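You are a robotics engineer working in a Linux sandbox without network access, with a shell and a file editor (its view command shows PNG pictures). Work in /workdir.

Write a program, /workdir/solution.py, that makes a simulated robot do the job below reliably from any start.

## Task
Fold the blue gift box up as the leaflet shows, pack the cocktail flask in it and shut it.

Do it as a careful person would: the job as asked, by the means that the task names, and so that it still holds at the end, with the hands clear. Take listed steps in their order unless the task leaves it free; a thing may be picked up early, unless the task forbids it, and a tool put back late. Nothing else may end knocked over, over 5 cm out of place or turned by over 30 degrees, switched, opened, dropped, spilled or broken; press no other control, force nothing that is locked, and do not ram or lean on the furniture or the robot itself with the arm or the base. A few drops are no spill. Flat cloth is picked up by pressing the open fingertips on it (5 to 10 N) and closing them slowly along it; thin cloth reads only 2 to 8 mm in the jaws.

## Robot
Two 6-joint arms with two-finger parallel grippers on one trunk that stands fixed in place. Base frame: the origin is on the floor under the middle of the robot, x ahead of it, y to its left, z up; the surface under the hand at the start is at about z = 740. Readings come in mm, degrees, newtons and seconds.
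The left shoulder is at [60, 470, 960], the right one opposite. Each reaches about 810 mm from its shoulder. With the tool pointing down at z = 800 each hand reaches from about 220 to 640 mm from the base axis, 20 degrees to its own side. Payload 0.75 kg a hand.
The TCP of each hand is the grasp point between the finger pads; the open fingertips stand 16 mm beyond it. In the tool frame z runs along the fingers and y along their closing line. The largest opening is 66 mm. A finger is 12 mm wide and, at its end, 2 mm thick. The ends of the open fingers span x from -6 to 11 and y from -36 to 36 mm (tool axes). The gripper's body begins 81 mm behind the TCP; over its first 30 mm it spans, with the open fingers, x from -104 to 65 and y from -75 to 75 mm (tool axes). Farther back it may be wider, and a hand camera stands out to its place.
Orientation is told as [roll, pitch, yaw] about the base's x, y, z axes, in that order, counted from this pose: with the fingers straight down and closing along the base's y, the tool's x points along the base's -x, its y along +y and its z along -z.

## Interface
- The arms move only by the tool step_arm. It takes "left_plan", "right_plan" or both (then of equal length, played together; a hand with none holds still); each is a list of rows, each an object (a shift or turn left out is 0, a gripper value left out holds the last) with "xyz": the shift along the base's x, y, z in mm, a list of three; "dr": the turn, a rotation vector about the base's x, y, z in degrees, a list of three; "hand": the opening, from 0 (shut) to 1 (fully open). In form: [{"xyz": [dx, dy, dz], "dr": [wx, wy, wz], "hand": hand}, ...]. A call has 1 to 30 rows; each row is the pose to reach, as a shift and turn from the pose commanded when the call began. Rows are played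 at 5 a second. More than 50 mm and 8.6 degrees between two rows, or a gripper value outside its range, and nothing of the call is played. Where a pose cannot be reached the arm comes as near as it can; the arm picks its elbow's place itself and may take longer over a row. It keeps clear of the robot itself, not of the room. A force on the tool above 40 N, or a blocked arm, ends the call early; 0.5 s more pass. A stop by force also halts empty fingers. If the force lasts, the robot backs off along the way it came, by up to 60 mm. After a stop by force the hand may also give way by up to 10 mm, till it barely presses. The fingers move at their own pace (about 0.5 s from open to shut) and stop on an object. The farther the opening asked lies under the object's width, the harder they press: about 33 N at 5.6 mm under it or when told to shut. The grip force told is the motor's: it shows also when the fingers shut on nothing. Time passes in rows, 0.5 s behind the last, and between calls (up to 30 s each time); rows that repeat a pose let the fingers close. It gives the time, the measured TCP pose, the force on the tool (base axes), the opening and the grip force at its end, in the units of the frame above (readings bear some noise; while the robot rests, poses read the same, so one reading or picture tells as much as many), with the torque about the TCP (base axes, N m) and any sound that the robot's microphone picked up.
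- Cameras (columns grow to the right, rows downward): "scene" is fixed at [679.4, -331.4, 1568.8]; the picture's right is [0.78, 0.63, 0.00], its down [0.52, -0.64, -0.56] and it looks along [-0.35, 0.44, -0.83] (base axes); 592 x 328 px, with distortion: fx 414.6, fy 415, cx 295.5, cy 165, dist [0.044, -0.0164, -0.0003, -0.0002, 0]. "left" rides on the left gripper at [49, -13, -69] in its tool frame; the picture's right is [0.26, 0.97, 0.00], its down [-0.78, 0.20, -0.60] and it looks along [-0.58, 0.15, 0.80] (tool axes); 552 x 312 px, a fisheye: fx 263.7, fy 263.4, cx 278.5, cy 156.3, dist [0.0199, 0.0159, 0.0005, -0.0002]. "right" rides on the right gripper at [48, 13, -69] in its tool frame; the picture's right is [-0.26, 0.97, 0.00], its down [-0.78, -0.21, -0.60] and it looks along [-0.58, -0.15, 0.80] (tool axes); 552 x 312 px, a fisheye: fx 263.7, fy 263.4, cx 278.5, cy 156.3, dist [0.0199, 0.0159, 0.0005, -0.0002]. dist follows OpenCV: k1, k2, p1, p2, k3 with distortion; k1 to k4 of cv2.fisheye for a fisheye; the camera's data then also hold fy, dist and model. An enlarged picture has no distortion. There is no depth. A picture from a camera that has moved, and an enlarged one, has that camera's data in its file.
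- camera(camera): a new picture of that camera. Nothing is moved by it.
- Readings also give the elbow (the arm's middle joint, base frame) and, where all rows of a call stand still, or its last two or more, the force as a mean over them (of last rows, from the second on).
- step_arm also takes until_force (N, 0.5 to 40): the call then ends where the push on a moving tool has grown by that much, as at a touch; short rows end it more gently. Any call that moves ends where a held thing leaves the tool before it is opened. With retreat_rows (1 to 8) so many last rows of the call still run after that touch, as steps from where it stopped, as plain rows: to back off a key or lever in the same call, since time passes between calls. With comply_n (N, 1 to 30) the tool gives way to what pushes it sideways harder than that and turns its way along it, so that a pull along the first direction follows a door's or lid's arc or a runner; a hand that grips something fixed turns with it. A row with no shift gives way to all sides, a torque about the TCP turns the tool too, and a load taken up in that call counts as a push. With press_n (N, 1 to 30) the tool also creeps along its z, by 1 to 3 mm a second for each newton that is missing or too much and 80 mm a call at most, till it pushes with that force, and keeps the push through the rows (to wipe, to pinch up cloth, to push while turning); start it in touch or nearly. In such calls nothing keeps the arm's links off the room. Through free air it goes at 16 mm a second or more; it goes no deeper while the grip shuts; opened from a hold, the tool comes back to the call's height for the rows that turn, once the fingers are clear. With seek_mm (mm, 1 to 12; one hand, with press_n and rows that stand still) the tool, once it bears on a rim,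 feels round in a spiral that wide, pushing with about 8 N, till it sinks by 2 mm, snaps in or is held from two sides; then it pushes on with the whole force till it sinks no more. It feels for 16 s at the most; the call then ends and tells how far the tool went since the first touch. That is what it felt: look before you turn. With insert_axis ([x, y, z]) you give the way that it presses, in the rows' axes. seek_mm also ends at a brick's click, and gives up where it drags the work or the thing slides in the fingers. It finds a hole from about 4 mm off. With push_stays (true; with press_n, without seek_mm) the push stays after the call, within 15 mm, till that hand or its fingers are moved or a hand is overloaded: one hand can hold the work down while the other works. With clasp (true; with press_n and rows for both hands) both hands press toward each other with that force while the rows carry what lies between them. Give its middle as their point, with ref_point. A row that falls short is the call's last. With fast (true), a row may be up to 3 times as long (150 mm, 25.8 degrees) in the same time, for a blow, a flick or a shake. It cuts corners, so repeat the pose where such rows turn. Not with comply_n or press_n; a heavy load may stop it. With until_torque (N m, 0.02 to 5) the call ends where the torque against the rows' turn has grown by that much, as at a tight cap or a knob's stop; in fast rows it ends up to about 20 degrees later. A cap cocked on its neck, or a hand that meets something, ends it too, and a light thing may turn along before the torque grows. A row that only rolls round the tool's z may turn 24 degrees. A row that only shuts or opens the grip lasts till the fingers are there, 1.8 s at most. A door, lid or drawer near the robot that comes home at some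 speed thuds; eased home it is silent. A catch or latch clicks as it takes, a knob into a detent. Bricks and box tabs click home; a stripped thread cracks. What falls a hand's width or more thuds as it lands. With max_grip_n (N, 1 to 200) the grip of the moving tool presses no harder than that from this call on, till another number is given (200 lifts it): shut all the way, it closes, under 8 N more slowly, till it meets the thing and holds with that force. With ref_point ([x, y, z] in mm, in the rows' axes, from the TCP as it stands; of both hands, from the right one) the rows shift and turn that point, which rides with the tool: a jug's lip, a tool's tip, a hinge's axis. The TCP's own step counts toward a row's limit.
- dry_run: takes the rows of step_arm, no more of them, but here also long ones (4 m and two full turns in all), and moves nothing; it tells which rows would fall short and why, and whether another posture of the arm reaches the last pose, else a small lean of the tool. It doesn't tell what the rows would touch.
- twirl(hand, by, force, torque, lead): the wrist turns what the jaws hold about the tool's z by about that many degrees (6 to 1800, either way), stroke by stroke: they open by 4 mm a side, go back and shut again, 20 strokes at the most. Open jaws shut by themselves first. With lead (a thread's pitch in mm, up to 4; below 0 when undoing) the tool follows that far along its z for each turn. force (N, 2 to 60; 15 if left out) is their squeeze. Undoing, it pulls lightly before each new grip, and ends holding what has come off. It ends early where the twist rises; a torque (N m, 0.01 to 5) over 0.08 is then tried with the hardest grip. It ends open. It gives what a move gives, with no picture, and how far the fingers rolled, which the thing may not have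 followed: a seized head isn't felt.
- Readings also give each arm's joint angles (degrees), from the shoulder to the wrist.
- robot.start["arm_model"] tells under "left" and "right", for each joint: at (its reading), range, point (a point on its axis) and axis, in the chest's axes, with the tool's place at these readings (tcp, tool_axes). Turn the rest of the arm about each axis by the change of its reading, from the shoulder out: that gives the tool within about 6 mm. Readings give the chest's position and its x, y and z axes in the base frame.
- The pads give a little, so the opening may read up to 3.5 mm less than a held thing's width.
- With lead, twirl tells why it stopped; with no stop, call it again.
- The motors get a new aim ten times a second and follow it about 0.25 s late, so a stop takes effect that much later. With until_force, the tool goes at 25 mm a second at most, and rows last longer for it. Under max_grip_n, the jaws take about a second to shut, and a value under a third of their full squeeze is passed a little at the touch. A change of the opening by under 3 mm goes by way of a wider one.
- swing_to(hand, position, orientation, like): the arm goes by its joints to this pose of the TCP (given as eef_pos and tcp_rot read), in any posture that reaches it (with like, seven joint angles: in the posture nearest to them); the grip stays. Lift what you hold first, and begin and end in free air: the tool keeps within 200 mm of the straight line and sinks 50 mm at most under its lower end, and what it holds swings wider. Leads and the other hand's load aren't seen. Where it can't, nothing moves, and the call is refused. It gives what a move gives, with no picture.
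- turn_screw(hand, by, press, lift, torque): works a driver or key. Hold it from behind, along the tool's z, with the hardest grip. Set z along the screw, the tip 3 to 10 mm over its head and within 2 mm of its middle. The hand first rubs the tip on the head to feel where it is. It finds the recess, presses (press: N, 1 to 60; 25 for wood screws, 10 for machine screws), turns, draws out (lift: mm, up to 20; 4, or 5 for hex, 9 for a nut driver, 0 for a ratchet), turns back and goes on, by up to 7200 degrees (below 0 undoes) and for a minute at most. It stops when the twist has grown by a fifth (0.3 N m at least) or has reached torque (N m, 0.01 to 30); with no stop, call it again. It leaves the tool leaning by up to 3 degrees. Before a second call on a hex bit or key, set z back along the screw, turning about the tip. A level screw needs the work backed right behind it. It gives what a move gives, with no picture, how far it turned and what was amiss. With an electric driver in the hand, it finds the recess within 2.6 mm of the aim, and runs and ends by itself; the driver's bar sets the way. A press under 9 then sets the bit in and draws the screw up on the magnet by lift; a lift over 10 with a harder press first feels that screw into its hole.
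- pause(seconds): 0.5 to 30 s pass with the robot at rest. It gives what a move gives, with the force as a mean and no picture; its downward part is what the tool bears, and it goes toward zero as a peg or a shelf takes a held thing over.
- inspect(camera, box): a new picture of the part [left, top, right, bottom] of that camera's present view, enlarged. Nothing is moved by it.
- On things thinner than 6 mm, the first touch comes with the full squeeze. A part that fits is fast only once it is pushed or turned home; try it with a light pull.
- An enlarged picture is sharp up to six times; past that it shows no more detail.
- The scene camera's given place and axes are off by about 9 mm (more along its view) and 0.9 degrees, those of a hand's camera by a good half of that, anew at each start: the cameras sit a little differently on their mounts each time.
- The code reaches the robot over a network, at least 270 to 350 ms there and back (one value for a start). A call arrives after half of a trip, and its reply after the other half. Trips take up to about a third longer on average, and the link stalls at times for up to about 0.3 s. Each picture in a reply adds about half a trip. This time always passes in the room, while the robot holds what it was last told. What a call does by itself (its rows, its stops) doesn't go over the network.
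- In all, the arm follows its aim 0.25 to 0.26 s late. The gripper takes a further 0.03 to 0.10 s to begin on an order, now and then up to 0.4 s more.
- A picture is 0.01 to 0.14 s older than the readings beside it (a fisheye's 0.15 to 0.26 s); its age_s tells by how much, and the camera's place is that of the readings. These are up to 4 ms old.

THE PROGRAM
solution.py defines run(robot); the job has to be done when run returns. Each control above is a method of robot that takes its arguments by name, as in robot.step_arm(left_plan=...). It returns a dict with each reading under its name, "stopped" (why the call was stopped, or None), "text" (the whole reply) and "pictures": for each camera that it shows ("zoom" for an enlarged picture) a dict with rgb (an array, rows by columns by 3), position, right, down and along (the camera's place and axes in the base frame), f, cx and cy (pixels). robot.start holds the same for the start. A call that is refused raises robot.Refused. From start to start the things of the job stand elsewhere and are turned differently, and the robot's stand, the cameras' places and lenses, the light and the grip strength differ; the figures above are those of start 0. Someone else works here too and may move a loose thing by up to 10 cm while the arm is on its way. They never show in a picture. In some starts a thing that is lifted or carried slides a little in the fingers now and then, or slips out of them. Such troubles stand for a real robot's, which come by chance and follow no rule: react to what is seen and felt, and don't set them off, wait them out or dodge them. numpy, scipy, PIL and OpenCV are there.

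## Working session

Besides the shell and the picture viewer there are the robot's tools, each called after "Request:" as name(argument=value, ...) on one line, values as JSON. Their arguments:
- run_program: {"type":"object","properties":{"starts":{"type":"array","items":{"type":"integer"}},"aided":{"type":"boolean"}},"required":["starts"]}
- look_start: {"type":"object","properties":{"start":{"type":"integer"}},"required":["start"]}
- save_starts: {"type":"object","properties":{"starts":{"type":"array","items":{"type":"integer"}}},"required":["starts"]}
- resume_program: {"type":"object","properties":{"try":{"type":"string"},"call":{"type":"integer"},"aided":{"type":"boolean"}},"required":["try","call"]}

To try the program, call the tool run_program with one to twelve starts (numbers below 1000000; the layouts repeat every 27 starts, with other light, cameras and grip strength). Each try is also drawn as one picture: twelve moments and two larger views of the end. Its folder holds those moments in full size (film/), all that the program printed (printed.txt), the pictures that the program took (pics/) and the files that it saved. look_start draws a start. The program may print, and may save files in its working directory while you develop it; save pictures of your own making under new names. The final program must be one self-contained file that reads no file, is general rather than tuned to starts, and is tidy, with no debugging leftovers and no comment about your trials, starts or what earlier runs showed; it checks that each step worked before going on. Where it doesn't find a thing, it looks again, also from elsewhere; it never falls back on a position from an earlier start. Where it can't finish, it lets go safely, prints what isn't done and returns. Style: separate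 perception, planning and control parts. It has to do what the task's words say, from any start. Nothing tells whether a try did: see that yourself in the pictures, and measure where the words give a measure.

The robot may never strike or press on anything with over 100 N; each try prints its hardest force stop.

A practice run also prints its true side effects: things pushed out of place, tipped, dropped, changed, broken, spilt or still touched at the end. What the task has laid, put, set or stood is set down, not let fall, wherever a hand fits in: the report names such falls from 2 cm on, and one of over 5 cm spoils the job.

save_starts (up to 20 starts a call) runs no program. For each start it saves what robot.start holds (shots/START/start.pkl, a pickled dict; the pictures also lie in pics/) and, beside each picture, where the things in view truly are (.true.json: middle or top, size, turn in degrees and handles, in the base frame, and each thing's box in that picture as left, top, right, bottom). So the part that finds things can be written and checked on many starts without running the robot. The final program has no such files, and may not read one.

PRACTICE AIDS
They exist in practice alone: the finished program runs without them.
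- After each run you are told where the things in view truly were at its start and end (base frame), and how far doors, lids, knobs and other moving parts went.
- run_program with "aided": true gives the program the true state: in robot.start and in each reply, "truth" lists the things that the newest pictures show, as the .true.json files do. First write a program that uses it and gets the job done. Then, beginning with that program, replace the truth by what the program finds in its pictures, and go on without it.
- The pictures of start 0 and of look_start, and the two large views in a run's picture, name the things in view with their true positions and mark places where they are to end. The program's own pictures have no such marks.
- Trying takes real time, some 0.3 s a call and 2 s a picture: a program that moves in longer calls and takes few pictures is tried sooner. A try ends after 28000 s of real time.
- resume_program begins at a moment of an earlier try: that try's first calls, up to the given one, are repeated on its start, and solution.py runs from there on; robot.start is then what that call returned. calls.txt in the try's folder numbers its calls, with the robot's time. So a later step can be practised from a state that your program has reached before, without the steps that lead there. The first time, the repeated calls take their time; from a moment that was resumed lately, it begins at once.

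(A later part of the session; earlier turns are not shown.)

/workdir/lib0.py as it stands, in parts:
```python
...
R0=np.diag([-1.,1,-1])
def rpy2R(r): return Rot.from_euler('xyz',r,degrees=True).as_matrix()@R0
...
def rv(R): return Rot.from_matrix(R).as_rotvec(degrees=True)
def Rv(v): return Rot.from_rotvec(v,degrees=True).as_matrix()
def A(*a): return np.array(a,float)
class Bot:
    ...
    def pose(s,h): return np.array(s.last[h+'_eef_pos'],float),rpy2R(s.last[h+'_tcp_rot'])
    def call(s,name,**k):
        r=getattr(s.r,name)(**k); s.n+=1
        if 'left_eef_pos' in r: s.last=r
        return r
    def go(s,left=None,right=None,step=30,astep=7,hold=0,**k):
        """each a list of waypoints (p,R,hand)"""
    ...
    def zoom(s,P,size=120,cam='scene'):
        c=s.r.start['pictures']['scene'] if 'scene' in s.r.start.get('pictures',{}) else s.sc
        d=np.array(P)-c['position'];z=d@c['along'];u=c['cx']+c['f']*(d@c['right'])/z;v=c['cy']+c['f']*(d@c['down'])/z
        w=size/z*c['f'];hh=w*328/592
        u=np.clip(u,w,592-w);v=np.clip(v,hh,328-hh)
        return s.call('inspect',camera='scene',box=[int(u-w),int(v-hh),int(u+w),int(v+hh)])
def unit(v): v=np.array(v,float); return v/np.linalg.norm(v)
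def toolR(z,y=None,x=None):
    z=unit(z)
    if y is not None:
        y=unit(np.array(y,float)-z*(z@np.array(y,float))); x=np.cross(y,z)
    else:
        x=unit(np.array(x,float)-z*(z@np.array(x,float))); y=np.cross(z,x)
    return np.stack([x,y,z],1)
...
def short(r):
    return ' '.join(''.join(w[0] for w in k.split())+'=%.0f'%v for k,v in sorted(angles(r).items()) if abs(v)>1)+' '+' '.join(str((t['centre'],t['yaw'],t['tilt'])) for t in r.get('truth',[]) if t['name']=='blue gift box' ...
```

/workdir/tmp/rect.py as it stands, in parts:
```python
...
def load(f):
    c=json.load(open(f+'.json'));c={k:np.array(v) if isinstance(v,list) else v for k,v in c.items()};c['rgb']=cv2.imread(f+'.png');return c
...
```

View /workdir/tmp/a.png

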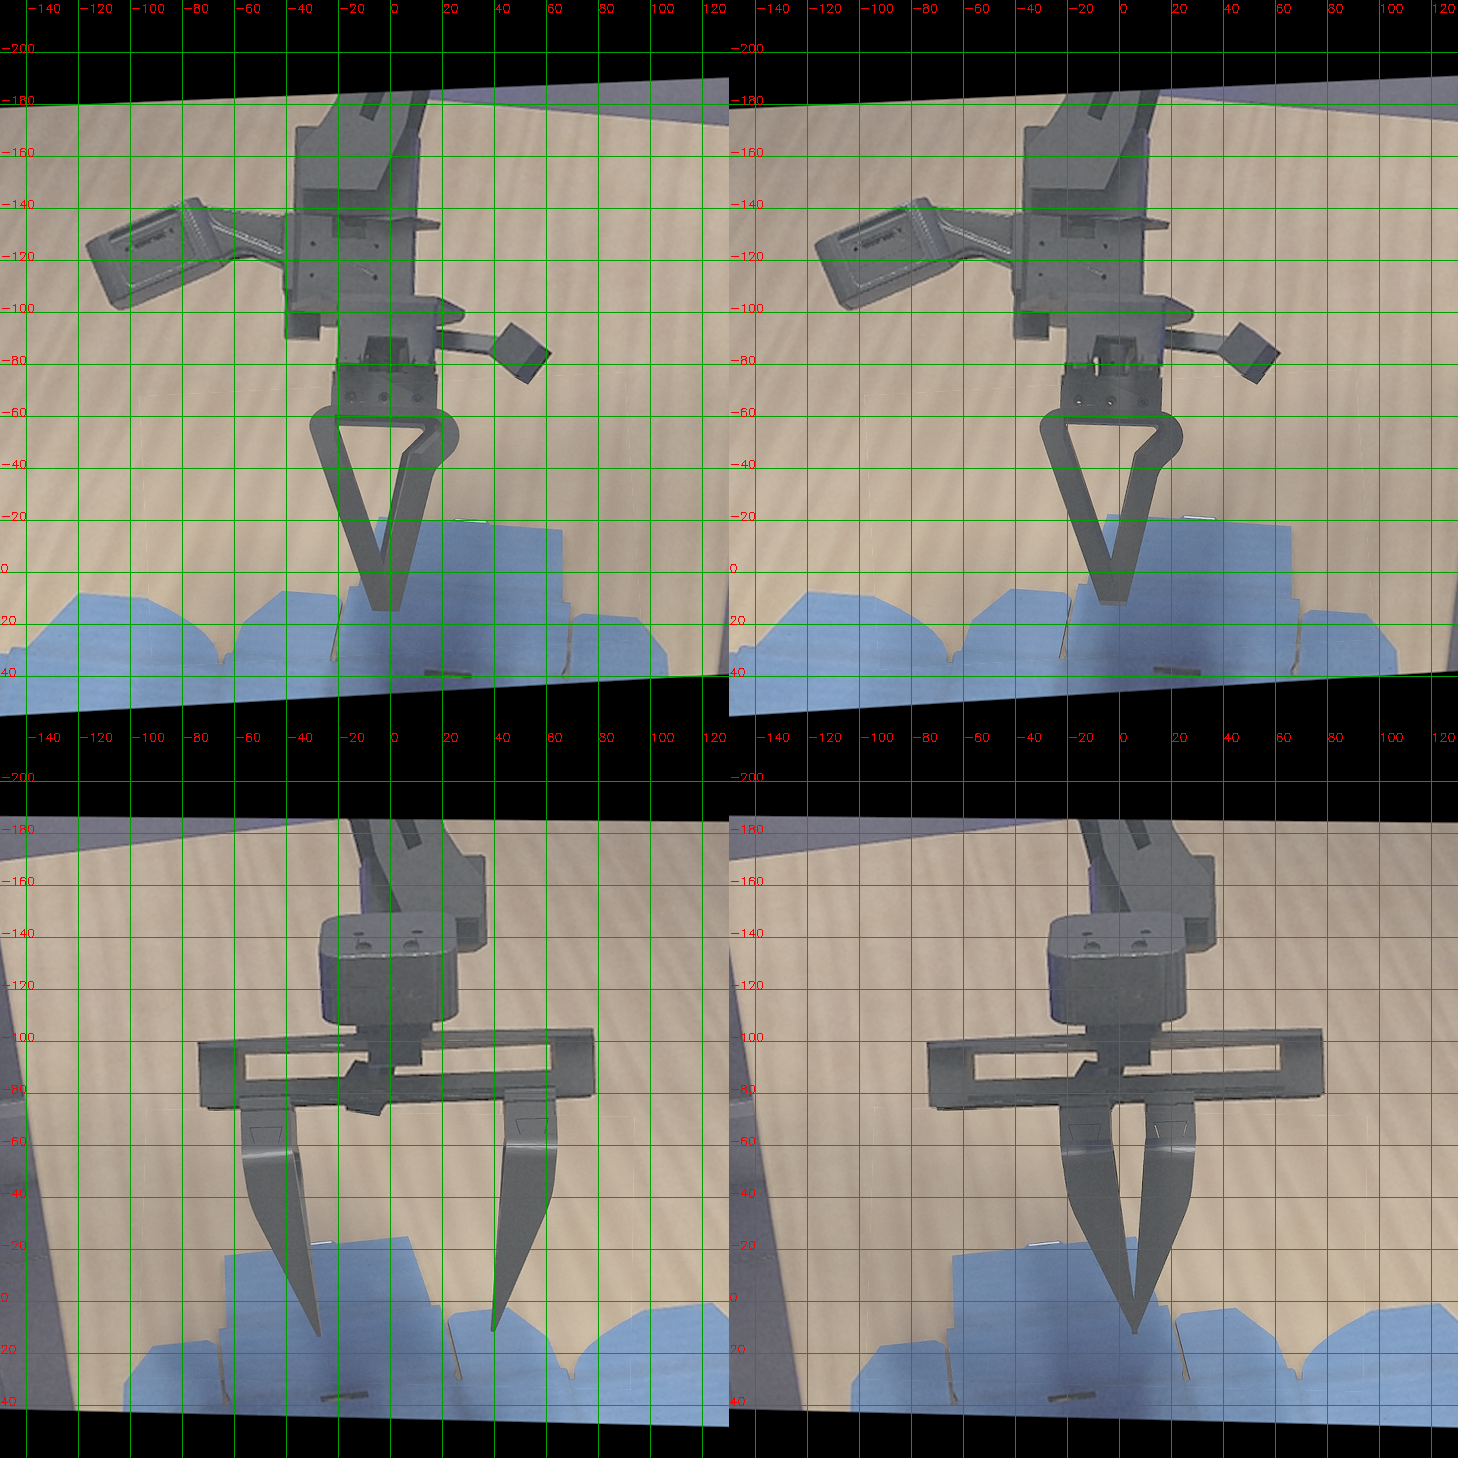

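```bash
cd /workdir
cat >> lib0.py <<'E'
class Frame:
    def __init__(s,c,th):
        s.c=A(c[0],c[1],740);s.th=th;s.R=Rv([0,0,th])
    def __call__(s,*p): return s.c+s.R@A(*p)
    def v(s,*p): return s.R@A(*p)
    def inv(s,p): return s.R.T@(p-s.c)
def boxframe(r):
    T={t['name']:t for t in r['truth']};t=T['blue gift box'];return Frame(t['centre'],t['yaw']+90)
def tipw(p,R,g=None): return (p-16*R[:,2],R,g)
def tip(b,h):
    p,R=b.pose(h);return p+16*R[:,2]
def settle(b,h,p,R,g=None):
    t=tipw(p,R,g);b.go(**{h:t})
    for i in range(2):
        q,Q=b.pose(h);e=t[0]-q
        if np.linalg.norm(e)<1:break
        b.go(**{h:(b.cmd[h][0]+e,R@Q.T@b.cmd[h][1])})
def rel(b,h,d,**k): return b.go(**{h:(b.cmd[h][0]+A(*d),)},**k)
def log(b,h,B,tag=''):
    L=b.last;print(b.n,tag,h[0],'tip',B.inv(tip(b,h)),'F',B.R.T@A(*L[h+'_ft_force']),'g',L[h+'_finger_gap'],short(L),L.get('sound',''))
E
cat > solution.py <<'E'
import sys,os
sys.path.insert(0,'/workdir')
from lib0 import *
def run(robot):
    b=Bot(robot);B=boxframe(robot.start)
    RL=toolR(B.v(-.5,-.3,-1),x=B.v(0,1,0)*0+A(-1,0,0))
    a=np.radians(35)
    RR=toolR(B.v(np.sin(a),0,-np.cos(a)),x=B.v(0,1,0))
    b.go(left=tipw(B(35,55,60),RL,0),right=tipw(B(-112,-40,60),RR,0))
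    settle(b,'left',B(35,55,15),RL);settle(b,'right',B(-112,-40,15),RR)
    r=rel(b,'left',(0,0,-25),until_force=8);log(b,'left',B);rel(b,'left',(0,0,-1.5));log(b,'left',B)
    r=rel(b,'right',(0,0,-25),until_force=6);log(b,'right',B)
    b.zoom(B(-50,0,20),170)
    z0=B.inv(tip(b,'right'))[2]
    for i in range(7):
        rel(b,'right',B.v(2.5,0,0));log(b,'right',B)
    b.zoom(B(-80,-40,10),70)
    for i in range(4):
        rel(b,'right',B.v(.7,0,3));log(b,'right',B)
    b.zoom(B(-80,-40,10),70)
    for i in range(6):
        rel(b,'right',B.v(8,0,3));log(b,'right',B)
    b.zoom(B(-50,0,20),170)
    rel(b,'right',B.v(-50,0,0));log(b,'right',B)
    b.call('pause',seconds=3);log(b,'right',B)
    for d in (58,70,80):
        rel(b,'right',B.v(d,0,0));log(b,'right',B)
        rel(b,'right',B.v(-d,0,0));log(b,'right',B)
    b.call('pause',seconds=10);log(b,'right',B)
    b.zoom(B(-50,0,20),170)
E
```

```text
(no output)
```

Request:
run_program(starts=[25], aided=true)

```text
start 25: the program ran to its end; ended at 60 s after 41 calls; force stops 0; side effects: w box is still touched; picture: runs/007_start25/film.png
truly, at the start (base frame, mm): blue gift box middle [365.0, 58.0, 741.0], turned -31.0 degrees; cocktail flask middle [637.0, 93.0, 752.0], turned -133.0 degrees; blue gift box inside top [367.0, 61.0, 743.0], turned -31.0 degrees; blue gift box left lid wing middle [363.0, 238.0, 741.0], turned to 0.0 degrees (shut 90.0, open 0.0); blue gift box lid middle [444.0, 188.0, 741.0], turned to -0.0 degrees (shut 90.0, open 0.0); blue gift box tuck flap middle [482.0, 249.0, 741.0], turned to -0.0 degrees (shut 90.0, open 0.0); blue gift box left back ear middle [313.0, 178.0, 741.0], turned to 0.0 degrees (shut 90.0, open 0.0); blue gift box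 back wall middle [405.0, 124.0, 741.0], turned to -0.0 degrees (shut 90.0, open 0.0); blue gift box right front ear middle [417.0, -62.0, 741.0], turned to -0.0 degrees (shut 90.0, open 0.0); blue gift box front wall middle [325.0, -8.0, 741.0], turned to 0.0 degrees (shut 90.0, open 0.0); leaflet middle [544.0, 420.0, 873.0], turned -36.0 degrees; blue gift box right lid wing middle [526.0, 139.0, 741.0], turned to 0.0 degrees (shut 90.0, open 0.0); blue gift box left outer wall middle [268.0, 117.0, 741.0], turned to -0.0 degrees (shut 90.0, open 0.0); blue gift box left wall top middle [243.0, 132.0, 741.0], turned to -0.0 degrees (shut 90.0, open 0.0); blue gift box right outer wall middle [463.0, -1.0, 741.0], turned to -0.0 degrees (shut 90.0, open 0.0); blue gift box right back ear middle [496.0, 67.0, 741.0], turned to 0.0 degrees (shut 90.0, open 0.0)
truly, at the end (base frame, mm): blue gift box middle [366.0, 56.0, 741.0], turned -31.0 degrees; cocktail flask middle [637.0, 93.0, 752.0], turned -133.0 degrees; blue gift box inside top [368.0, 59.0, 743.0], turned -31.0 degrees; blue gift box left back ear middle [314.0, 176.0, 742.0], turned to 0.0 degrees (shut 90.0, open 0.0); blue gift box left outer wall middle [269.0, 115.0, 742.0], turned to 0.0 degrees (shut 90.0, open 0.0); blue gift box back wall middle [406.0, 122.0, 742.0], turned to 0.0 degrees (shut 90.0, open 0.0); blue gift box front wall middle [326.0, -10.0, 742.0], turned to 0.0 degrees (shut 90.0, open 0.0); blue gift box left wall top middle [244.0, 130.0, 742.0], turned to -0.0 degrees (shut 90.0, open 0.0); blue gift box right front ear middle [418.0, -64.0, 742.0], turned to -0.0 degrees (shut 90.0, open 0.0); blue gift box left inner wall middle [220.0, 145.0, 742.0], turned to -0.0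 degrees (shut 90.0, open 0.0); blue gift box left front ear middle [235.0, 47.0, 742.0], turned to 0.0 degrees (shut 90.0, open 0.0); blue gift box left lid wing middle [364.0, 237.0, 742.0], turned to -0.0 degrees (shut 90.0, open 0.0); blue gift box lid middle [445.0, 186.0, 742.0], turned to -0.0 degrees (shut 90.0, open 0.0); blue gift box right outer wall middle [463.0, -3.0, 742.0], turned to 0.0 degrees (shut 90.0, open 0.0); blue gift box right wall top middle [488.0, -18.0, 742.0], turned to -0.0 degrees (shut 90.0, open 0.0); blue gift box right back ear middle [497.0, 65.0, 742.0], turned to 0.0 degrees (shut 90.0, open 0.0)
truly, parts that move: blue gift box left lid wing turns from 90 (shut) to 0 (open) degrees: 0 at the start, 0 to 0 on the way, -0 at the end; blue gift box lid turns from 90 (shut) to 0 (open) degrees: -0 at the start, -0 to -0 on the way, -0 at the end; blue gift box tuck flap turns from 90 (shut) to 0 (open) degrees: -0 at the start, -0 to -0 on the way, -0 at the end; blue gift box left back ear turns from 90 (shut) to 0 (open) degrees: 0 at the start, 0 to 0 on the way, 0 at the end; blue gift box back wall turns from 90 (shut) to 0 (open) degrees: -0 at the start, -0 to -0 on the way, 0 at the end; blue gift box right front ear turns from 90 (shut) to 0 (open) degrees: -0 at the start, -0 to -0 on the way, -0 at the end; blue gift box front wall turns from 90 (shut) to 0 (open) degrees: 0 at the start, 0 to 0 on the way, 0 at the end; blue gift box right lid wing turns from 90 (shut) to 0 (open) degrees: 0 at the start, 0 to 0 on the way, 0 at the end
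2.3] g 0.0  ([366.0, 56.0, 741.0], -31.0, 0) 
10  r tip [-116.   -38.7   21.1] F [-5.3 -0.6  4.4] g 0.0  ([366.0, 56.0, 741.0], -31.0, 0) 
12  r tip [-113.5  -38.5   20.4] F [-4.6  0.1  4.5] g 0.0  ([366.0, 56.0, 741.0], -31.0, 0) 
13  r tip [-111.2  -38.6   20.7] F [-4.9  0.8  4.5] g 0.0  ([366.0, 56.0, 741.0], -31.0, 0) 
14  r tip [-108.7  -38.5   20.9] F [-4.9 -0.   4.4] g 0.0  ([366.0, 56.0, 741.0], -31.0, 0) 
15  r tip [-105.8  -38.6   21.3] F [-5.3  1.5  4.4] g 0.0  ([366.0, 56.0, 741.0], -31.0, 0) 
16  r tip [-103.8  -38.7   20.2] F [-5.5  1.   3.6] g 0.0  ([366.0, 56.0, 741.0], -31.0, 0) 
17  r tip [-101.9  -38.8   20.2] F [-5.2  1.3  4.2] g 0.0  ([366.0, 56.0, 741.0], -31.0, 0) 
18  r tip [-99.1 -38.5  20.2] F [-6.1  2.2  4.8] g 0.0  ([366.0, 56.0, 741.0], -31.0, 0) 
20  r tip [-99.6 -38.1  19.6] F [-3.8  1.9  1.2] g 0.0  ([366.0, 56.0, 741.0], -31.0, 0) 
21  r tip [-99.6 -37.9  19.8] F [-1.3  1.8 -1.3] g 0.0  ([366.0, 56.0, 741.0], -31.0, 0) 
22  r tip [-99.7 -38.2  19.9] F [-1.6  0.4 -3.9] g 0.0  ([366.0, 56.0, 741.0], -31.0, 0) 
23  r tip [-100.3  -38.4   19.7] F [ 0.7  1.2 -5.1] g 0.0  ([366.0, 56.0, 741.0], -31.0, 0) 
25  r tip [-90.6 -39.1  27.3] F [-2.6  0.8 -2.1] g 0.0  ([366.0, 56.0, 741.0], -31.0, 0) 
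26  r tip [-81.1 -39.6  34.7] F [-4.6 -0.2  0.8] g 0.0  ([366.0, 56.0, 741.0], -31.0, 0) 
27  r tip [-72.7 -39.9  41. ] F [-6.4  1.1  2.7] g 0.0  ([366.0, 56.0, 741.0], -31.0, 0) 
28  r tip [-63.2 -40.1  43.3] F [-7.5  0.8  2.8] g 0.0  ([366.0, 56.0, 741.0], -31.0, 0) 
29  r tip [-56.  -40.   45.7] F [-7.  -0.2  2. ] g 0.0  ([366.0, 56.0, 741.0], -31.0, 0) 
30  r tip [-47.6 -40.3  49.2] F [-8.6  0.4  1.9] g 0.0  ([366.0, 56.0, 741.0], -31.0, 0) 
32  r tip [-96.9 -37.3  40.1] F [ 8.5 -0.2 -4.5] g 0.0  ([366.0, 56.0, 741.0], -31.0, 0) 
33  r tip [-97.9 -37.6  40.3] F [ 7.6 -0.2 -4.7] g 0.0  ([366.0, 56.0, 741.0], -31.0, 0) 
34  r tip [-39.6 -40.6  48.6] F [-7.4  0.3  1.9] g 0.0  ([366.0, 56.0, 741.0], -31.0, 0) 
35  r tip [-97.5 -36.7  39.5] F [ 7.9 -0.  -5.9] g 0.0  ([366.0, 56.0, 741.0], -31.0, 0) 
36  r tip [-28.  -39.9  49.2] F [-8.8 -0.1  2.1] g 0.0  ([366.0, 56.0, 741.0], -31.0, 0) 
37  r tip [-97.9 -37.   39.7] F [ 7.9 -1.  -4.7] g 0.0  ([366.0, 56.0, 741.0], -31.0, 0) 
38  r tip [-18.9 -39.3  48.1] F [-8.2 -0.1  2.6] g 0.0  ([366.0, 56.0, 741.0], -31.0, 0) 
39  r tip [-98.1 -37.   40.8] F [ 7.6  0.1 -5.2] g 0.0  ([366.0, 56.0, 741.0], -31.0, 0) 
40  r tip [-99.2 -37.4  41.8] F [ 4.8  1.  -3.7] g 0.0  ([366.0, 56.0, 741.0], -31.0, 0)
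```

```bash
cd /workdir; cat > solution.py <<'E'
import sys,os
sys.path.insert(0,'/workdir')
from lib0 import *
def run(robot):
    b=Bot(robot);B=boxframe(robot.start);rng=np.random.default_rng(0);out=[];pics=[]
    def rec(tag): out.append((tag,dict(b.cmd),{k:v for k,v in b.last.items() if k not in('pictures','truth','text')},b.last['text']))
    park={'left':(A(250,500,1000),rpy2R([0,0,0])),'right':(A(330,-480,1000),rpy2R([0,0,0]))}
    b.go(left=park['left'],right=park['right'])
    for h,s in(('left',1),('right',-1)):
        for i in range(14):
            P=A(rng.uniform(260,420),rng.uniform(-30,160) if s>0 else rng.uniform(-130,50),rng.uniform(830,920))
            R=rpy2R([-s*rng.uniform(10,45),rng.uniform(-20,15),0])@Rv([0,0,rng.uniform(-60,60)+s*50])
            b.go(**{h:(P,R,1)},hold=2);rec(h)
            r=b.call('camera',camera=h);pics.append((h,out[-1],r['pictures'][h]))
            for j in range(3):
                d=unit(rng.normal(size=3));w=rng.normal(size=3)*rng.choice([0,1])
                for k in range(3):
                    b.go(**{h:(b.cmd[h][0]+d*rng.uniform(2,8),Rv(w)@b.cmd[h][1])});rec(h)
            b.call('pause',seconds=1);rec(h+' pause')
        b.go(**{h:park[h]})
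    pickle.dump((out,pics,{k:v for k,v in robot.start.items()}),open('id.pkl','wb'))
E
```

```text
(no output)
```

Request:
run_program(starts=[25,9,21], aided=true)

```text
start 25: the program ran to its end; ended at 438 s after 339 calls; force stops 0; side effects: none; picture: runs/008_start25/film.png
truly, at the start (base frame, mm): blue gift box middle [365.0, 58.0, 741.0], turned -31.0 degrees; cocktail flask middle [637.0, 93.0, 752.0], turned -133.0 degrees; blue gift box inside top [367.0, 61.0, 743.0], turned -31.0 degrees; blue gift box left lid wing middle [363.0, 238.0, 741.0], turned to 0.0 degrees (shut 90.0, open 0.0); blue gift box lid middle [444.0, 188.0, 741.0], turned to -0.0 degrees (shut 90.0, open 0.0); blue gift box tuck flap middle [482.0, 249.0, 741.0], turned to -0.0 degrees (shut 90.0, open 0.0); blue gift box left back ear middle [313.0, 178.0, 741.0], turned to 0.0 degrees (shut 90.0, open 0.0); blue gift box back wall middle [405.0, 124.0, 741.0], turned to -0.0 degrees (shut 90.0, open 0.0); blue gift box right front ear middle [417.0, -62.0, 741.0], turned to -0.0 degrees (shut 90.0, open 0.0); blue gift box front wall middle [325.0, -8.0, 741.0], turned to 0.0 degrees (shut 90.0, open 0.0); leaflet middle [544.0, 420.0, 873.0], turned -36.0 degrees; blue gift box right lid wing middle [526.0, 139.0, 741.0], turned to 0.0 degrees (shut 90.0, open 0.0); blue gift box left outer wall middle [268.0, 117.0, 741.0], turned to -0.0 degrees (shut 90.0, open 0.0); blue gift box left wall top middle [243.0, 132.0, 741.0], turned to -0.0 degrees (shut 90.0, open 0.0); blue gift box right outer wall middle [463.0, -1.0, 741.0], turned to -0.0 degrees (shut 90.0, open 0.0); blue gift box right back ear middle [496.0, 67.0, 741.0], turned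 to 0.0 degrees (shut 90.0, open 0.0)
truly, at the end (base frame, mm): blue gift box middle [365.0, 58.0, 741.0], turned -31.0 degrees; cocktail flask middle [637.0, 93.0, 752.0], turned -133.0 degrees; blue gift box inside top [367.0, 61.0, 743.0], turned -31.0 degrees; leaflet middle [544.0, 420.0, 873.0], turned -36.0 degrees; blue gift box left lid wing middle [363.0, 238.0, 741.0], turned to 0.0 degrees (shut 90.0, open 0.0); blue gift box left back ear middle [313.0, 178.0, 741.0], turned to 0.0 degrees (shut 90.0, open 0.0); blue gift box tuck flap middle [482.0, 249.0, 741.0], turned to -0.0 degrees (shut 90.0, open 0.0); blue gift box left inner wall middle [219.0, 147.0, 741.0], turned to 0.0 degrees (shut 90.0, open 0.0)
truly, parts that move: blue gift box left lid wing turns from 90 (shut) to 0 (open) degrees: 0 at the start, 0 to 0 on the way, 0 at the end; blue gift box lid turns from 90 (shut) to 0 (open) degrees: -0 at the start, -0 to -0 on the way, -0 at the end; blue gift box tuck flap turns from 90 (shut) to 0 (open) degrees: -0 at the start, -0 to -0 on the way, -0 at the end; blue gift box left back ear turns from 90 (shut) to 0 (open) degrees: 0 at the start, 0 to 0 on the way, 0 at the end; blue gift box back wall turns from 90 (shut) to 0 (open) degrees: -0 at the start, -0 to -0 on the way, -0 at the end; blue gift box right front ear turns from 90 (shut) to 0 (open) degrees: -0 at the start, -0 to -0 on the way, -0 at the end; blue gift box front wall turns from 90 (shut) to 0 (open) degrees: 0 at the start, 0 to 0 on the way, 0 at the end; blue gift box right lid wing turns from 90 (shut) to 0 (open) degrees: 0 at the start, 0 to 0 on the way, 0 at the end

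start 9: the program ran to its end; ended at 436 s after 339 calls; force stops 0; side effects: none; picture: runs/008_start9/film.png
truly, at the start (base frame, mm): blue gift box middle [314.0, 98.0, 741.0], turned -86.0 degrees; cocktail flask middle [482.0, -138.0, 752.0], turned -127.0 degrees; blue gift box inside top [318.0, 98.0, 743.0], turned -86.0 degrees; blue gift box right inner wall middle [324.0, -73.0, 741.0], turned to 0.0 degrees (shut 90.0, open 0.0); blue gift box right wall top middle [322.0, -45.0, 741.0], turned to -0.0 degrees (shut 90.0, open 0.0); blue gift box right outer wall middle [321.0, -16.0, 741.0], turned to -0.0 degrees (shut 90.0, open 0.0); blue gift box left outer wall middle [307.0, 212.0, 741.0], turned to -0.0 degrees (shut 90.0, open 0.0); blue gift box right back ear middle [396.0, -5.0, 741.0], turned to 0.0 degrees (shut 90.0, open 0.0); blue gift box back wall middle [391.0, 102.0, 741.0], turned to -0.0 degrees (shut 90.0, open 0.0); blue gift box left back ear middle [382.0, 209.0, 741.0], turned to 0.0 degrees (shut 90.0, open 0.0); blue gift box left wall top middle [305.0, 240.0, 741.0], turned to -0.0 degrees (shut 90.0, open 0.0); blue gift box front wall middle [237.0, 93.0, 741.0], turned to 0.0 degrees (shut 90.0, open 0.0); blue gift box left front ear middle [231.0, 200.0, 741.0], turned to -0.0 degrees (shut 90.0, open 0.0); blue gift box right front ear middle [245.0, -14.0, 741.0], turned to -0.0 degrees (shut 90.0, open 0.0); blue gift box left inner wall middle [303.0, 268.0, 741.0], turned to 0.0 degrees (shut 90.0, open 0.0); blue gift box lid middle [466.0, 107.0, 741.0], turned to -0.0 degrees (shut 90.0, open 0.0)
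truly, at the end (base frame, mm): blue gift box middle [314.0, 98.0, 741.0], turned -86.0 degrees; cocktail flask middle [482.0, -138.0, 752.0], turned -127.0 degrees; blue gift box inside top [318.0, 98.0, 743.0], turned -86.0 degrees; thumb nut middle [290.0, -680.0, 748.0], turned 90.0 degrees; blue gift box left inner wall middle [303.0, 268.0, 741.0], turned to 0.0 degrees (shut 90.0, open 0.0); blue gift box left wall top middle [305.0, 240.0, 741.0], turned to -0.0 degrees (shut 90.0, open 0.0); thumb nut middle [290.0, -740.0, 748.0], turned 90.0 degrees; blue gift box left outer wall middle [307.0, 212.0, 741.0], turned to -0.0 degrees (shut 90.0, open 0.0); blue gift box left front ear middle [231.0, 200.0, 741.0], turned to -0.0 degrees (shut 90.0, open 0.0); blue gift box left back ear middle [382.0, 209.0, 741.0], turned to 0.0 degrees (shut 90.0, open 0.0); roller middle [520.0, -750.0, 748.0], turned 90.0 degrees; rubber buffer middle [290.0, -815.0, 747.0], turned 90.0 degrees; cup deck middle [400.0, -810.0, 748.0], turned -90.0 degrees; blue gift box left lid wing middle [461.0, 202.0, 741.0], turned to 0.0 degrees (shut 90.0, open 0.0)
truly, parts that move: blue gift box right inner wall turns from 90 (shut) to 0 (open) degrees: 0 at the start, 0 to 0 on the way, 0 at the end; blue gift box right wall top turns from 90 (shut) to 0 (open) degrees: -0 at the start, -0 to -0 on the way, -0 at the end; blue gift box right outer wall turns from 90 (shut) to 0 (open) degrees: -0 at the start, -0 to -0 on the way, -0 at the end; blue gift box left outer wall turns from 90 (shut) to 0 (open) degrees: -0 at the start, -0 to -0 on the way, -0 at the end; blue gift box right back ear turns from 90 (shut) to 0 (open) degrees: 0 at the start, 0 to 0 on the way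, 0 at the end; blue gift box back wall turns from 90 (shut) to 0 (open) degrees: -0 at the start, -0 to -0 on the way, -0 at the end; blue gift box left back ear turns from 90 (shut) to 0 (open) degrees: 0 at the start, 0 to 0 on the way, 0 at the end; blue gift box left wall top turns from 90 (shut) to 0 (open) degrees: -0 at the start, -0 to -0 on the way, -0 at the end

start 21: the program ran to its end; ended at 414 s after 339 calls; force stops 0; side effects: none; picture: runs/008_start21/film.png
truly, at the start (base frame, mm): blue gift box middle [309.0, 55.0, 741.0], turned -74.0 degrees; cocktail flask middle [491.0, -91.0, 752.0], turned -29.0 degrees; blue gift box inside top [312.0, 56.0, 743.0], turned -74.0 degrees; blue gift box right inner wall middle [356.0, -109.0, 741.0], turned to 0.0 degrees (shut 90.0, open 0.0); blue gift box right wall top middle [348.0, -82.0, 741.0], turned to -0.0 degrees (shut 90.0, open 0.0); blue gift box right outer wall middle [340.0, -54.0, 741.0], turned to -0.0 degrees (shut 90.0, open 0.0); blue gift box right front ear middle [266.0, -69.0, 741.0], turned to -0.0 degrees (shut 90.0, open 0.0); blue gift box right back ear middle [411.0, -27.0, 741.0], turned to 0.0 degrees (shut 90.0, open 0.0); blue gift box left back ear middle [352.0, 179.0, 741.0], turned to 0.0 degrees (shut 90.0, open 0.0); blue gift box left outer wall middle [277.0, 165.0, 741.0], turned to -0.0 degrees (shut 90.0, open 0.0); blue gift box left wall top middle [269.0, 192.0, 741.0], turned to -0.0 degrees (shut 90.0, open 0.0); blue gift box back wall middle [383.0, 77.0, 741.0], turned to -0.0 degrees (shut 90.0, open 0.0); blue gift box left inner wall middle [261.0, 219.0, 741.0], turned to 0.0 degrees (shut 90.0, open 0.0);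 blue gift box left front ear middle [206.0, 137.0, 741.0], turned to -0.0 degrees (shut 90.0, open 0.0); blue gift box left lid wing middle [430.0, 189.0, 741.0], turned to 0.0 degrees (shut 90.0, open 0.0); blue gift box front wall middle [235.0, 34.0, 741.0], turned to 0.0 degrees (shut 90.0, open 0.0)
truly, at the end (base frame, mm): blue gift box middle [309.0, 55.0, 741.0], turned -74.0 degrees; cocktail flask middle [491.0, -91.0, 752.0], turned -29.0 degrees; blue gift box inside top [312.0, 56.0, 743.0], turned -74.0 degrees; thumb nut middle [240.0, -630.0, 748.0], turned 90.0 degrees; thumb nut middle [240.0, -690.0, 748.0], turned 90.0 degrees; cup deck middle [350.0, -760.0, 748.0], turned -90.0 degrees; blue gift box left inner wall middle [261.0, 219.0, 741.0], turned to 0.0 degrees (shut 90.0, open 0.0); rubber buffer middle [240.0, -765.0, 747.0], turned 90.0 degrees; blue gift box left wall top middle [269.0, 192.0, 741.0], turned to -0.0 degrees (shut 90.0, open 0.0); blue gift box left outer wall middle [277.0, 165.0, 741.0], turned to -0.0 degrees (shut 90.0, open 0.0); blue gift box left back ear middle [352.0, 179.0, 741.0], turned to 0.0 degrees (shut 90.0, open 0.0); blue gift box left lid wing middle [430.0, 189.0, 741.0], turned to 0.0 degrees (shut 90.0, open 0.0); blue gift box left front ear middle [206.0, 137.0, 741.0], turned to -0.0 degrees (shut 90.0, open 0.0); rubber buffer middle [240.0, -840.0, 747.0], turned 90.0 degrees
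truly, parts that move: blue gift box right inner wall turns from 90 (shut) to 0 (open) degrees: 0 at the start, 0 to 0 on the way, 0 at the end; blue gift box right wall top turns from 90 (shut) to 0 (open) degrees: -0 at the start, -0 to -0 on the way, -0 at the end; blue gift box right outer wall turns from 90 (shut) to 0 (open) degrees: -0 at the start, -0 to -0 on the way, -0 at the end; blue gift box right front ear turns from 90 (shut) to 0 (open) degrees: -0 at the start, -0 to -0 on the way, -0 at the end; blue gift box right back ear turns from 90 (shut) to 0 (open) degrees: 0 at the start, 0 to 0 on the way, 0 at the end; blue gift box left back ear turns from 90 (shut) to 0 (open) degrees: 0 at the start, 0 to 0 on the way, 0 at the end; blue gift box left outer wall turns from 90 (shut) to 0 (open) degrees: -0 at the start, -0 to -0 on the way, -0 at the end; blue gift box left wall top turns from 90 (shut) to 0 (open) degrees: -0 at the start, -0 to -0 on the way, -0 at the end
```

```bash
cd /workdir; cat > kin0.py <<'E'
from lib0 import *
def Rx(a): c,s=np.cos(a),np.sin(a);return np.array([[1,0,0],[0,c,-s],[0,s,c]])
def Ry(a): c,s=np.cos(a),np.sin(a);return np.array([[c,0,s],[0,1,0],[-s,0,c]])
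def Rz(a): c,s=np.cos(a),np.sin(a);return np.array([[c,-s,0],[s,c,0],[0,0,1]])
RT=np.array([[0,0,1.],[0,1,0],[-1,0,0]])
SG={'left':-1,'right':1}
def getq(L,h):
    q=np.radians(np.delete(L[h+'_joint angles'],2));q[[0,3,5]]*=SG[h];return q
def fk(h,q,par=(60,300,300,199.7,0,0)):
    S=A(60,-470*SG[h],960);R1=Rz(q[0]);R2=R1@Ry(q[1]);E=S+R2@A(par[0],0,par[1]);R3=R2@Ry(q[2]-np.pi/2);W=E+par[2]*R3[:,0]
    R4=R3@Rx(q[3]);R5=R4@Ry(q[4]);R=R5@Rx(q[5])@RT;p=W+R@A(par[4],par[5],par[3])
    ax=[R1[:,2],R2[:,1],R3[:,1],R3[:,0],R5[:,1],R5[:,0]];pt=[S,S,E,W,W,W]
    J=np.array([np.r_[np.cross(a,p-o),a] for a,o in zip(ax,pt)]).T
    return p,R,J
def ik(h,p,R,q,par=(60,300,300,199.7,0,0)):
    q=q.copy()
    for i in range(8):
        a,Q,J=fk(h,q,par);q+=np.linalg.solve(J,np.r_[p-a,np.radians(rv(R@Q.T))])
    return q
E
cat > tmp/id.py <<'E'
import sys;sys.path.insert(0,'.')
from kin0 import *
from scipy.optimize import least_squares
np.set_printoptions(precision=2)
for st in (25,9,21):
  out,pics,start=pickle.load(open(f'runs/008_start{st}/id.pkl','rb'))
  print(set(o[3].split('\n')[0][:60] for o in out if not o[3].startswith('t:')))
  for h in('left','right'):
    O=[o for o in out if o[0].startswith(h)]
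    f=lambda par:np.concatenate([fk(h,getq(o[2],h),par)[0]-o[2][h+'_eef_pos'] for o in O])
    r=least_squares(f,(60,300,300,199.7,0,0));print(st,h,r.x,r.fun.std(),np.std([rv(fk(h,getq(o[2],h))[1]@rpy2R(o[2][h+'_tcp_rot']).T) for o in O],0))
    par=r.x
    Rs=rpy2R(start[h+'_tcp_rot'])
    def data(off):
        D=[];T=[];Q=[]
        for o in O:
            q=getq(o[2],h);p,R=o[1][h];qc=ik(h,p+off[:3],R@Rs.T@R0,q,par);J=fk(h,q,par)[2].copy();J[:3]/=1000
            D.append(np.degrees(qc-q));T.append(-J.T@np.r_[o[2][h+'_ft_force'],o[2][h+'_torque']]);Q.append(q)
        return np.array(D),np.array(T),np.array(Q)
    def res(x):
        D,T,Q=data(x);return np.concatenate([D[:,j]-np.polyval(np.polyfit(T[:,j],D[:,j],1),T[:,j]) for j in range(5)])
    D,T,Q=data(np.zeros(3))
    print(' slope Nm/deg',A(*[np.polyfit(D[:,j],T[:,j],1)[0] for j in range(6)]),'corr',A(*[np.corrcoef(D[:,j],T[:,j])[0,1] for j in range(6)]))
    print(' D pct',np.percentile(D,10,0),np.percentile(D,90,0));print(' T pct',np.percentile(T,10,0),np.percentile(T,90,0))
    if st==25 and h=='right':
        for i in range(11,45): print(O[i][0][-5:],'dq',np.degrees(Q[i]-Q[i-1]),'D',D[i],'T',T[i])
E
python3 tmp/id.py
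```

```text
set()
25 left [ 59.3  300.07 300.25 199.73  -0.08  -0.01] 0.27476378070735724 [0.05 0.06 0.05]
 slope Nm/deg [ 0.63  0.69  4.05 -0.05 -0.51 -0.01] corr [ 0.18  0.52  0.92 -0.29 -0.19 -0.26]
 D pct [-0.26 -0.96 -0.73 -2.24 -1.14  0.09] [ 0.21  0.78  0.52 -0.08  0.03  2.09]
 T pct [-0.93 -1.45 -2.9  -0.39 -1.92 -0.07] [0.92 0.8  2.25 0.26 1.5  0.06]
25 right [ 59.73 299.94 299.75 199.74  -0.19   0.01] 0.292188449197802 [0.06 0.05 0.05]
 slope Nm/deg [ 0.12  0.71  3.93 -0.   -1.19 -0.01] corr [ 0.04  0.49  0.83 -0.03 -0.4  -0.22]
 D pct [-0.17 -1.27 -0.59 -0.71 -1.44 -1.73] [ 0.38  0.5   0.55  1.88 -0.35  1.15]
 T pct [-0.79 -1.56 -2.78 -0.18 -1.7  -0.06] [0.78 1.01 2.47 0.21 1.86 0.08]
right dq [ 13.6 -18.2  29.5 -37.8 -16.5  11.7] D [ 0.37 -0.61  0.32 -1.36 -1.18  2.21] T [ 0.03 -0.97  1.84  0.05  1.15 -0.05]
right dq [-0.3  0.   0.2  2.6 -1.2  0.4] D [ 0.04 -0.32  0.14 -0.89 -1.3   1.36] T [-0.69 -0.64  0.78 -0.03  0.5   0.09]
right dq [-0.7  0.   0.   3.2 -1.3 -0.6] D [ 0.06 -0.12  0.28 -0.82 -1.31  1.28] T [-0.66 -0.16  1.22 -0.03  0.64  0.04]
right dq [-0.5 -0.1  0.2  3.  -1.2 -0.7] D [-0.08  0.25  0.23 -0.38 -1.44  1.13] T [-0.44  0.52  1.05  0.05  0.33  0.09]
right dq [ 0.1  0.   0.3  0.  -0.1  0.4] D [ 0.25 -0.63  0.38 -0.63 -0.87  1.31] T [ 0.8  -0.58  2.06  0.16  1.38 -0.05]
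right dq [ 0.6 -0.9  0.4 -0.3  0.6  0.7] D [ 0.15 -0.71  0.47 -0.62 -0.92  1.27] T [-0.25 -0.95  2.35 -0.08  1.72 -0.06]
right dq [ 0.2 -0.4  0.2 -0.1  0.3  0.4] D [ 0.18 -0.76  0.48 -0.64 -0.96  1.17] T [ 0.11 -1.27  1.55  0.03  1.32 -0.02]
right dq [ 0.8 -0.1  0.  -2.7  0.   2.1] D [ 0.35 -0.53  0.21 -1.2  -1.1   1.81] T [ 0.07 -0.71  1.48  0.01  0.96 -0.04]
right dq [ 1.   0.   0.1 -3.6 -0.5  3.3] D [ 0.27 -0.41 -0.09 -0.86 -0.71  1.23] T [-0.19 -0.93  0.33 -0.12  0.38 -0.07]
right dq [ 1.2  0.  -0.6 -3.   0.5  2.4] D [ 0.18 -0.07 -0.21 -1.12 -0.88  1.65] T [ 0.17 -1.34 -1.8  -0.17 -0.54 -0.04]
pause dq [ 0.   0.   0.  -0.1  0.   0.1] D [ 0.18 -0.07 -0.21 -1.02 -0.88  1.55] T [ 1.03 -1.2  -1.31  0.08 -0.44 -0.04]
right dq [ -8.2  16.6 -17.1  52.   -0.5 -25.5] D [-0.04  0.6  -0.65  1.   -0.22 -0.88] T [-0.93  0.59 -1.65  0.15 -1.    0.08]
right dq [ 0.   0.8 -1.1  1.1  0.1 -1.1] D [ 0.23  0.48 -0.63  0.49 -0.72 -0.53] T [-0.61  0.38 -1.88  0.26 -1.11  0.08]
right dq [ 0.   0.1 -0.2  0.8 -0.4 -1.3] D [ 0.26  0.46 -0.28  1.13 -1.1  -1.1 ] T [-0.73  0.64 -1.6   0.14 -1.27  0.04]
right dq [ 0.1  0.3 -0.3  1.2 -0.6 -1.7] D [ 0.29  0.53 -0.39  1.06 -1.09 -0.84] T [-0.05  1.28 -0.68  0.14 -0.78  0.07]
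right dq [ 0.4  0.1  0.1  0.7 -0.9 -0.6] D [ 0.15  0.49  0.2   1.07 -0.91 -0.89] T [-0.15  2.2   1.59 -0.19  0.2   0.06]
right dq [ 0.2  0.   0.7  0.7 -0.6 -0.6] D [ 0.21  0.56  0.15  1.09 -0.99 -0.94] T [0.68 1.52 1.29 0.02 0.3  0.09]
right dq [ 0.4  0.1  0.7  0.8 -0.8 -0.7] D [ 0.14  0.57  0.28  1.29 -1.07 -1.14] T [ 0.    1.69  1.04 -0.06  0.04  0.07]
right dq [ 0.   0.1  0.2  2.3 -0.1 -1.2] D [-0.08  0.35 -0.07  0.35 -0.38 -0.21] T [-0.04  1.74  1.41 -0.12  0.28  0.06]
right dq [-0.2  0.   0.   0.3  0.7  0.3] D [-0.1   0.26 -0.19  1.43 -0.51 -0.82] T [-0.83  0.67 -1.09  0.13 -0.68  0.07]
right dq [-0.1  0.   0.   1.5  0.7 -0.1] D [-0.17  0.08 -0.43  0.96 -0.52 -0.59] T [ 0.4   0.11 -0.66  0.24 -0.16  0.08]
pause dq [-0.1  0.   0.   0.2  0.   0. ] D [-0.07  0.08 -0.43  0.76 -0.52 -0.59] T [-0.23 -0.27 -0.18  0.11 -0.07  0.09]
right dq [-16.3   1.2 -19.3 -17.1  32.6  -8.3] D [ 0.09  0.11  0.03  0.11 -0.87 -0.75] T [-0.86 -0.44 -2.8   0.2  -1.9  -0.02]
right dq [-0.5  0.   0.1  0.2 -0.4 -0.8] D [-0.09 -0.13  0.56  0.28 -1.11 -0.27] T [-0.06  1.72  1.58 -0.29  0.36  0.03]
right dq [-0.8  0.   1.   0.7 -1.  -0.5] D [ 0.03 -0.36  0.16 -0.04 -0.74 -0.08] T [ 0.29  1.16  2.19 -0.3   1.1   0.03]
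right dq [-0.7  0.   0.1  0.3 -0.2 -0.1] D [ 0.04 -0.57  0.63  0.05 -1.15 -0.31] T [ 0.55  1.22  2.18 -0.22  1.06  0.02]
right dq [ 0.   0.   0.8 -0.2 -0.8 -1.3] D [-0.04 -1.08  0.84 -0.06 -1.44 -0.28] T [ 0.87  0.43  2.14 -0.24  1.36 -0.04]
right dq [-0.2 -0.1  1.5 -0.4 -1.5 -1.4] D [-0.11 -1.54  0.56  0.14 -1.1  -0.45] T [ 0.7  -0.37  2.75 -0.36  2.07 -0.04]
right dq [-0.5 -0.5  1.2  0.  -0.9 -1.7] D [-0.02 -1.62  0.71  0.03 -1.41 -0.51] T [ 1.01 -0.39  2.73 -0.25  2.08 -0.04]
right dq [-0.2 -0.3  1.1  0.1 -0.9 -1. ] D [-0.1  -1.39  0.46  0.24 -1.06 -0.24] T [ 0.01 -0.47  3.04 -0.38  2.22  0.06]
right dq [-0.1  0.   0.3  0.2 -0.2 -0.3] D [-0.17 -1.43  0.67  0.24 -1.2  -0.39] T [ 0.66 -0.51  2.48 -0.16  1.89  0.02]
right dq [-0.5 -0.1  1.2  0.5 -0.8 -1.1] D [-0.05 -1.4   0.54  0.15 -1.11 -0.25] T [ 0.96 -0.55  2.78 -0.13  2.13  0.04]
pause dq [0.  0.  0.1 0.  0.  0. ] D [-0.05 -1.4   0.44  0.15 -1.11 -0.25] T [ 0.7  -0.49  2.61 -0.13  1.98  0.04]
right dq [ 0.5 -3.8  5.9 -0.3  6.7 35.4] D [ 0.   -0.9   0.01  0.35 -0.27 -0.13] T [ 0.52 -0.41  2.64 -0.16  2.2   0.1 ]
set()
9 left [ 59.53 299.99 299.97 199.78  -0.13  -0.01] 0.26636441417568874 [0.05 0.05 0.05]
 slope Nm/deg [ 0.7   0.88  2.94 -0.03 -0.69 -0.01] corr [ 0.2   0.69  0.75 -0.26 -0.27 -0.27]
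 D pct [-0.32 -1.16 -0.7  -2.01 -1.39 -0.22] [ 0.15  0.62  0.59  0.26 -0.16  1.88]
 T pct [-0.81 -1.67 -2.61 -0.34 -1.78 -0.08] [0.86 0.83 2.12 0.2  1.32 0.07]
9 right [ 59.52 300.   299.98 199.77  -0.13   0.04] 0.2891701353356574 [0.05 0.05 0.06]
 slope Nm/deg [-0.03  0.56  3.72 -0.01 -0.77  0.  ] corr [-0.01  0.37  0.78 -0.16 -0.24  0.01]
 D pct [-0.18 -1.25 -0.55 -0.71 -1.75 -2.16] [ 0.38  0.43  0.76  2.35 -0.49  1.11]
 T pct [-0.79 -1.6  -3.17 -0.2  -2.01 -0.06] [0.87 0.67 2.83 0.29 1.97 0.07]
set()
21 left [ 59.55 300.07 299.95 199.8   -0.07   0.04] 0.26120958639672054 [0.05 0.05 0.05]
 slope Nm/deg [ 0.4   0.86  4.29 -0.04 -0.53 -0.01] corr [ 0.1   0.57  0.92 -0.23 -0.2  -0.37]
 D pct [-0.2  -0.94 -0.64 -3.44 -1.31 -0.03] [ 0.21  0.72  0.55  0.01 -0.22  3.54]
 T pct [-0.74 -1.77 -3.04 -0.39 -1.9  -0.07] [0.88 0.98 2.45 0.29 1.48 0.06]
21 right [ 59.48 300.07 300.01 199.82  -0.13  -0.03] 0.2803357815149767 [0.06 0.05 0.05]
 slope Nm/deg [ 0.42  0.57  3.71 -0.01 -1.2   0.  ] corr [ 0.13  0.4   0.84 -0.17 -0.38  0.05]
 D pct [-0.11 -1.29 -0.63 -0.69 -1.57 -1.95] [ 0.42  0.5   0.72  1.98 -0.53  1.07]
 T pct [-0.81 -1.76 -3.19 -0.18 -2.01 -0.08] [0.93 0.8  2.66 0.26 1.92 0.08]
```

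```bash
cd /workdir; sed -i 's/par=(60,300,300,199.7,0,0)/par=(59.55,300,300,199.8,0,0)/' kin0.py; head -8 runs/007_start25/printed.txt | cut -c1-250; cat > tmp/id2.py <<'E'
import sys;sys.path.insert(0,'.')
from kin0 import *
from scipy.optimize import least_squares
np.set_printoptions(precision=2)
def grav(h,q):
    p,R,J=fk(h,q); W=p-199.8*R[:,2]
    # lever (m) of hand mass and of forearm mass about each joint
    g=A(0,0,-1);out=np.zeros((2,6))
    c=W+90*R[:,2]-15*R[:,0]
    for j in range(6):
        out[0,j]=(J[:3,j]+np.cross(J[3:,j],c-p))@g/1000
        out[1,j]=(J[:3,j]+np.cross(J[3:,j],W-p))@g/1000 if j<3 else 0
    return out
for st in (25,9,21):
  out,pics,start=pickle.load(open(f'runs/008_start{st}/id.pkl','rb'))
  for h in('left','right'):
    O=[o for o in out if o[0].startswith(h)]
    Rs=rpy2R(start[h+'_tcp_rot'])
    Q=np.array([getq(o[2],h) for o in O]);dq=np.degrees(np.diff(Q,axis=0,prepend=Q[:1]));G=np.array([grav(h,q) for q in Q])
    Js=[np.linalg.inv(fk(h,q)[2]) for q in Q]
    D0=np.array([np.degrees(ik(h,o[1][h][0],o[1][h][1]@Rs.T@R0,q)-q) for o,q in zip(O,Q)])
    def res(x,full=False):
        D=D0+np.degrees(np.array([J@np.r_[x[:3],0,0,0] for J in Js]));r=[];C=[]
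        for j in range(6):
            m=(abs(dq[:,j])>.25)&(abs(dq[:,j])<5)
            Am=np.c_[np.sign(dq[:,j]),G[:,0,j]][m]
            c=np.linalg.lstsq(Am,D[m,j],rcond=None)[0];e=D[m,j]-Am@c;r.append(e*[4,4,3,1,1.5,.5][j]);C.append(np.r_[c,e.std()])
        return np.array(C) if full else np.concatenate(r)
    r=least_squares(res,np.zeros(3));C=res(r.x,True)
    print(st,h,'off',r.x,'w',C[:,0],'g',C[:,1],'sd',C[:,2])
E
python3 tmp/id2.py
```

```text
STOP stopped in row 1 (left hand): the force on the tool changed by as much as was asked; the commanded pose now lies on the row's line, as far along as the tool got
8  l tip [34.9 53.7  8.2] F [-1.3 -0.1  0.1] g 0.0  ([366.0, 56.0, 741.0], -31.0, 0) 
9  l tip [34.8 53.7  8.3] F [-0.1  0.3  2.3] g 0.0  ([366.0, 56.0, 741.0], -31.0, 0) 
10  r tip [-116.   -38.7   21.1] F [-5.3 -0.6  4.4] g 0.0  ([366.0, 56.0, 741.0], -31.0, 0) 
12  r tip [-113.5  -38.5   20.4] F [-4.6  0.1  4.5] g 0.0  ([366.0, 56.0, 741.0], -31.0, 0) 
13  r tip [-111.2  -38.6   20.7] F [-4.9  0.8  4.5] g 0.0  ([366.0, 56.0, 741.0], -31.0, 0) 
14  r tip [-108.7  -38.5   20.9] F [-4.9 -0.   4.4] g 0.0  ([366.0, 56.0, 741.0], -31.0, 0) 
15  r tip [-105.8  -38.6   21.3] F [-5.3  1.5  4.4] g 0.0  ([366.0, 56.0, 741.0], -31.0, 0) 
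25 left off [0.31 0.22 6.4 ] w [0.15 0.71 0.51 0.17 0.26 0.15] g [ 0.   -1.84 -1.74  3.67 -0.38 46.96] sd [0.1  0.25 0.18 0.49 0.21 0.42]
25 right off [-0.37 -2.23  6.26] w [0.15 0.83 0.43 0.32 0.25 0.4 ] g [  0.    -2.51   0.51  -0.14  -5.16 -27.21] sd [0.14 0.18 0.23 0.61 0.36 0.58]
9 left off [ 1.57 -0.51  7.13] w [0.11 0.77 0.43 0.29 0.25 0.19] g [  0.    -1.88  -2.68  13.41   5.06 128.4 ] sd [0.13 0.3  0.34 0.83 0.31 0.74]
9 right off [ 0.1  -1.75  7.69] w [0.17 0.78 0.52 0.33 0.23 0.38] g [ 0.   -2.5   0.05 -0.95 -4.2  -8.29] sd [0.12 0.15 0.26 0.59 0.31 0.58]
21 left off [ 0.63 -0.6   6.98] w [0.13 0.7  0.51 0.27 0.23 0.2 ] g [ 0.   -1.73 -2.39  0.69 -0.04 51.15] sd [0.09 0.24 0.18 0.33 0.24 0.36]
21 right off [-0.64 -2.85  8.13] w [0.18 0.86 0.54 0.22 0.27 0.25] g [ 0.   -3.05  0.83 -1.93 -5.41 -0.09] sd [0.13 0.12 0.24 0.44 0.38 0.46]
```

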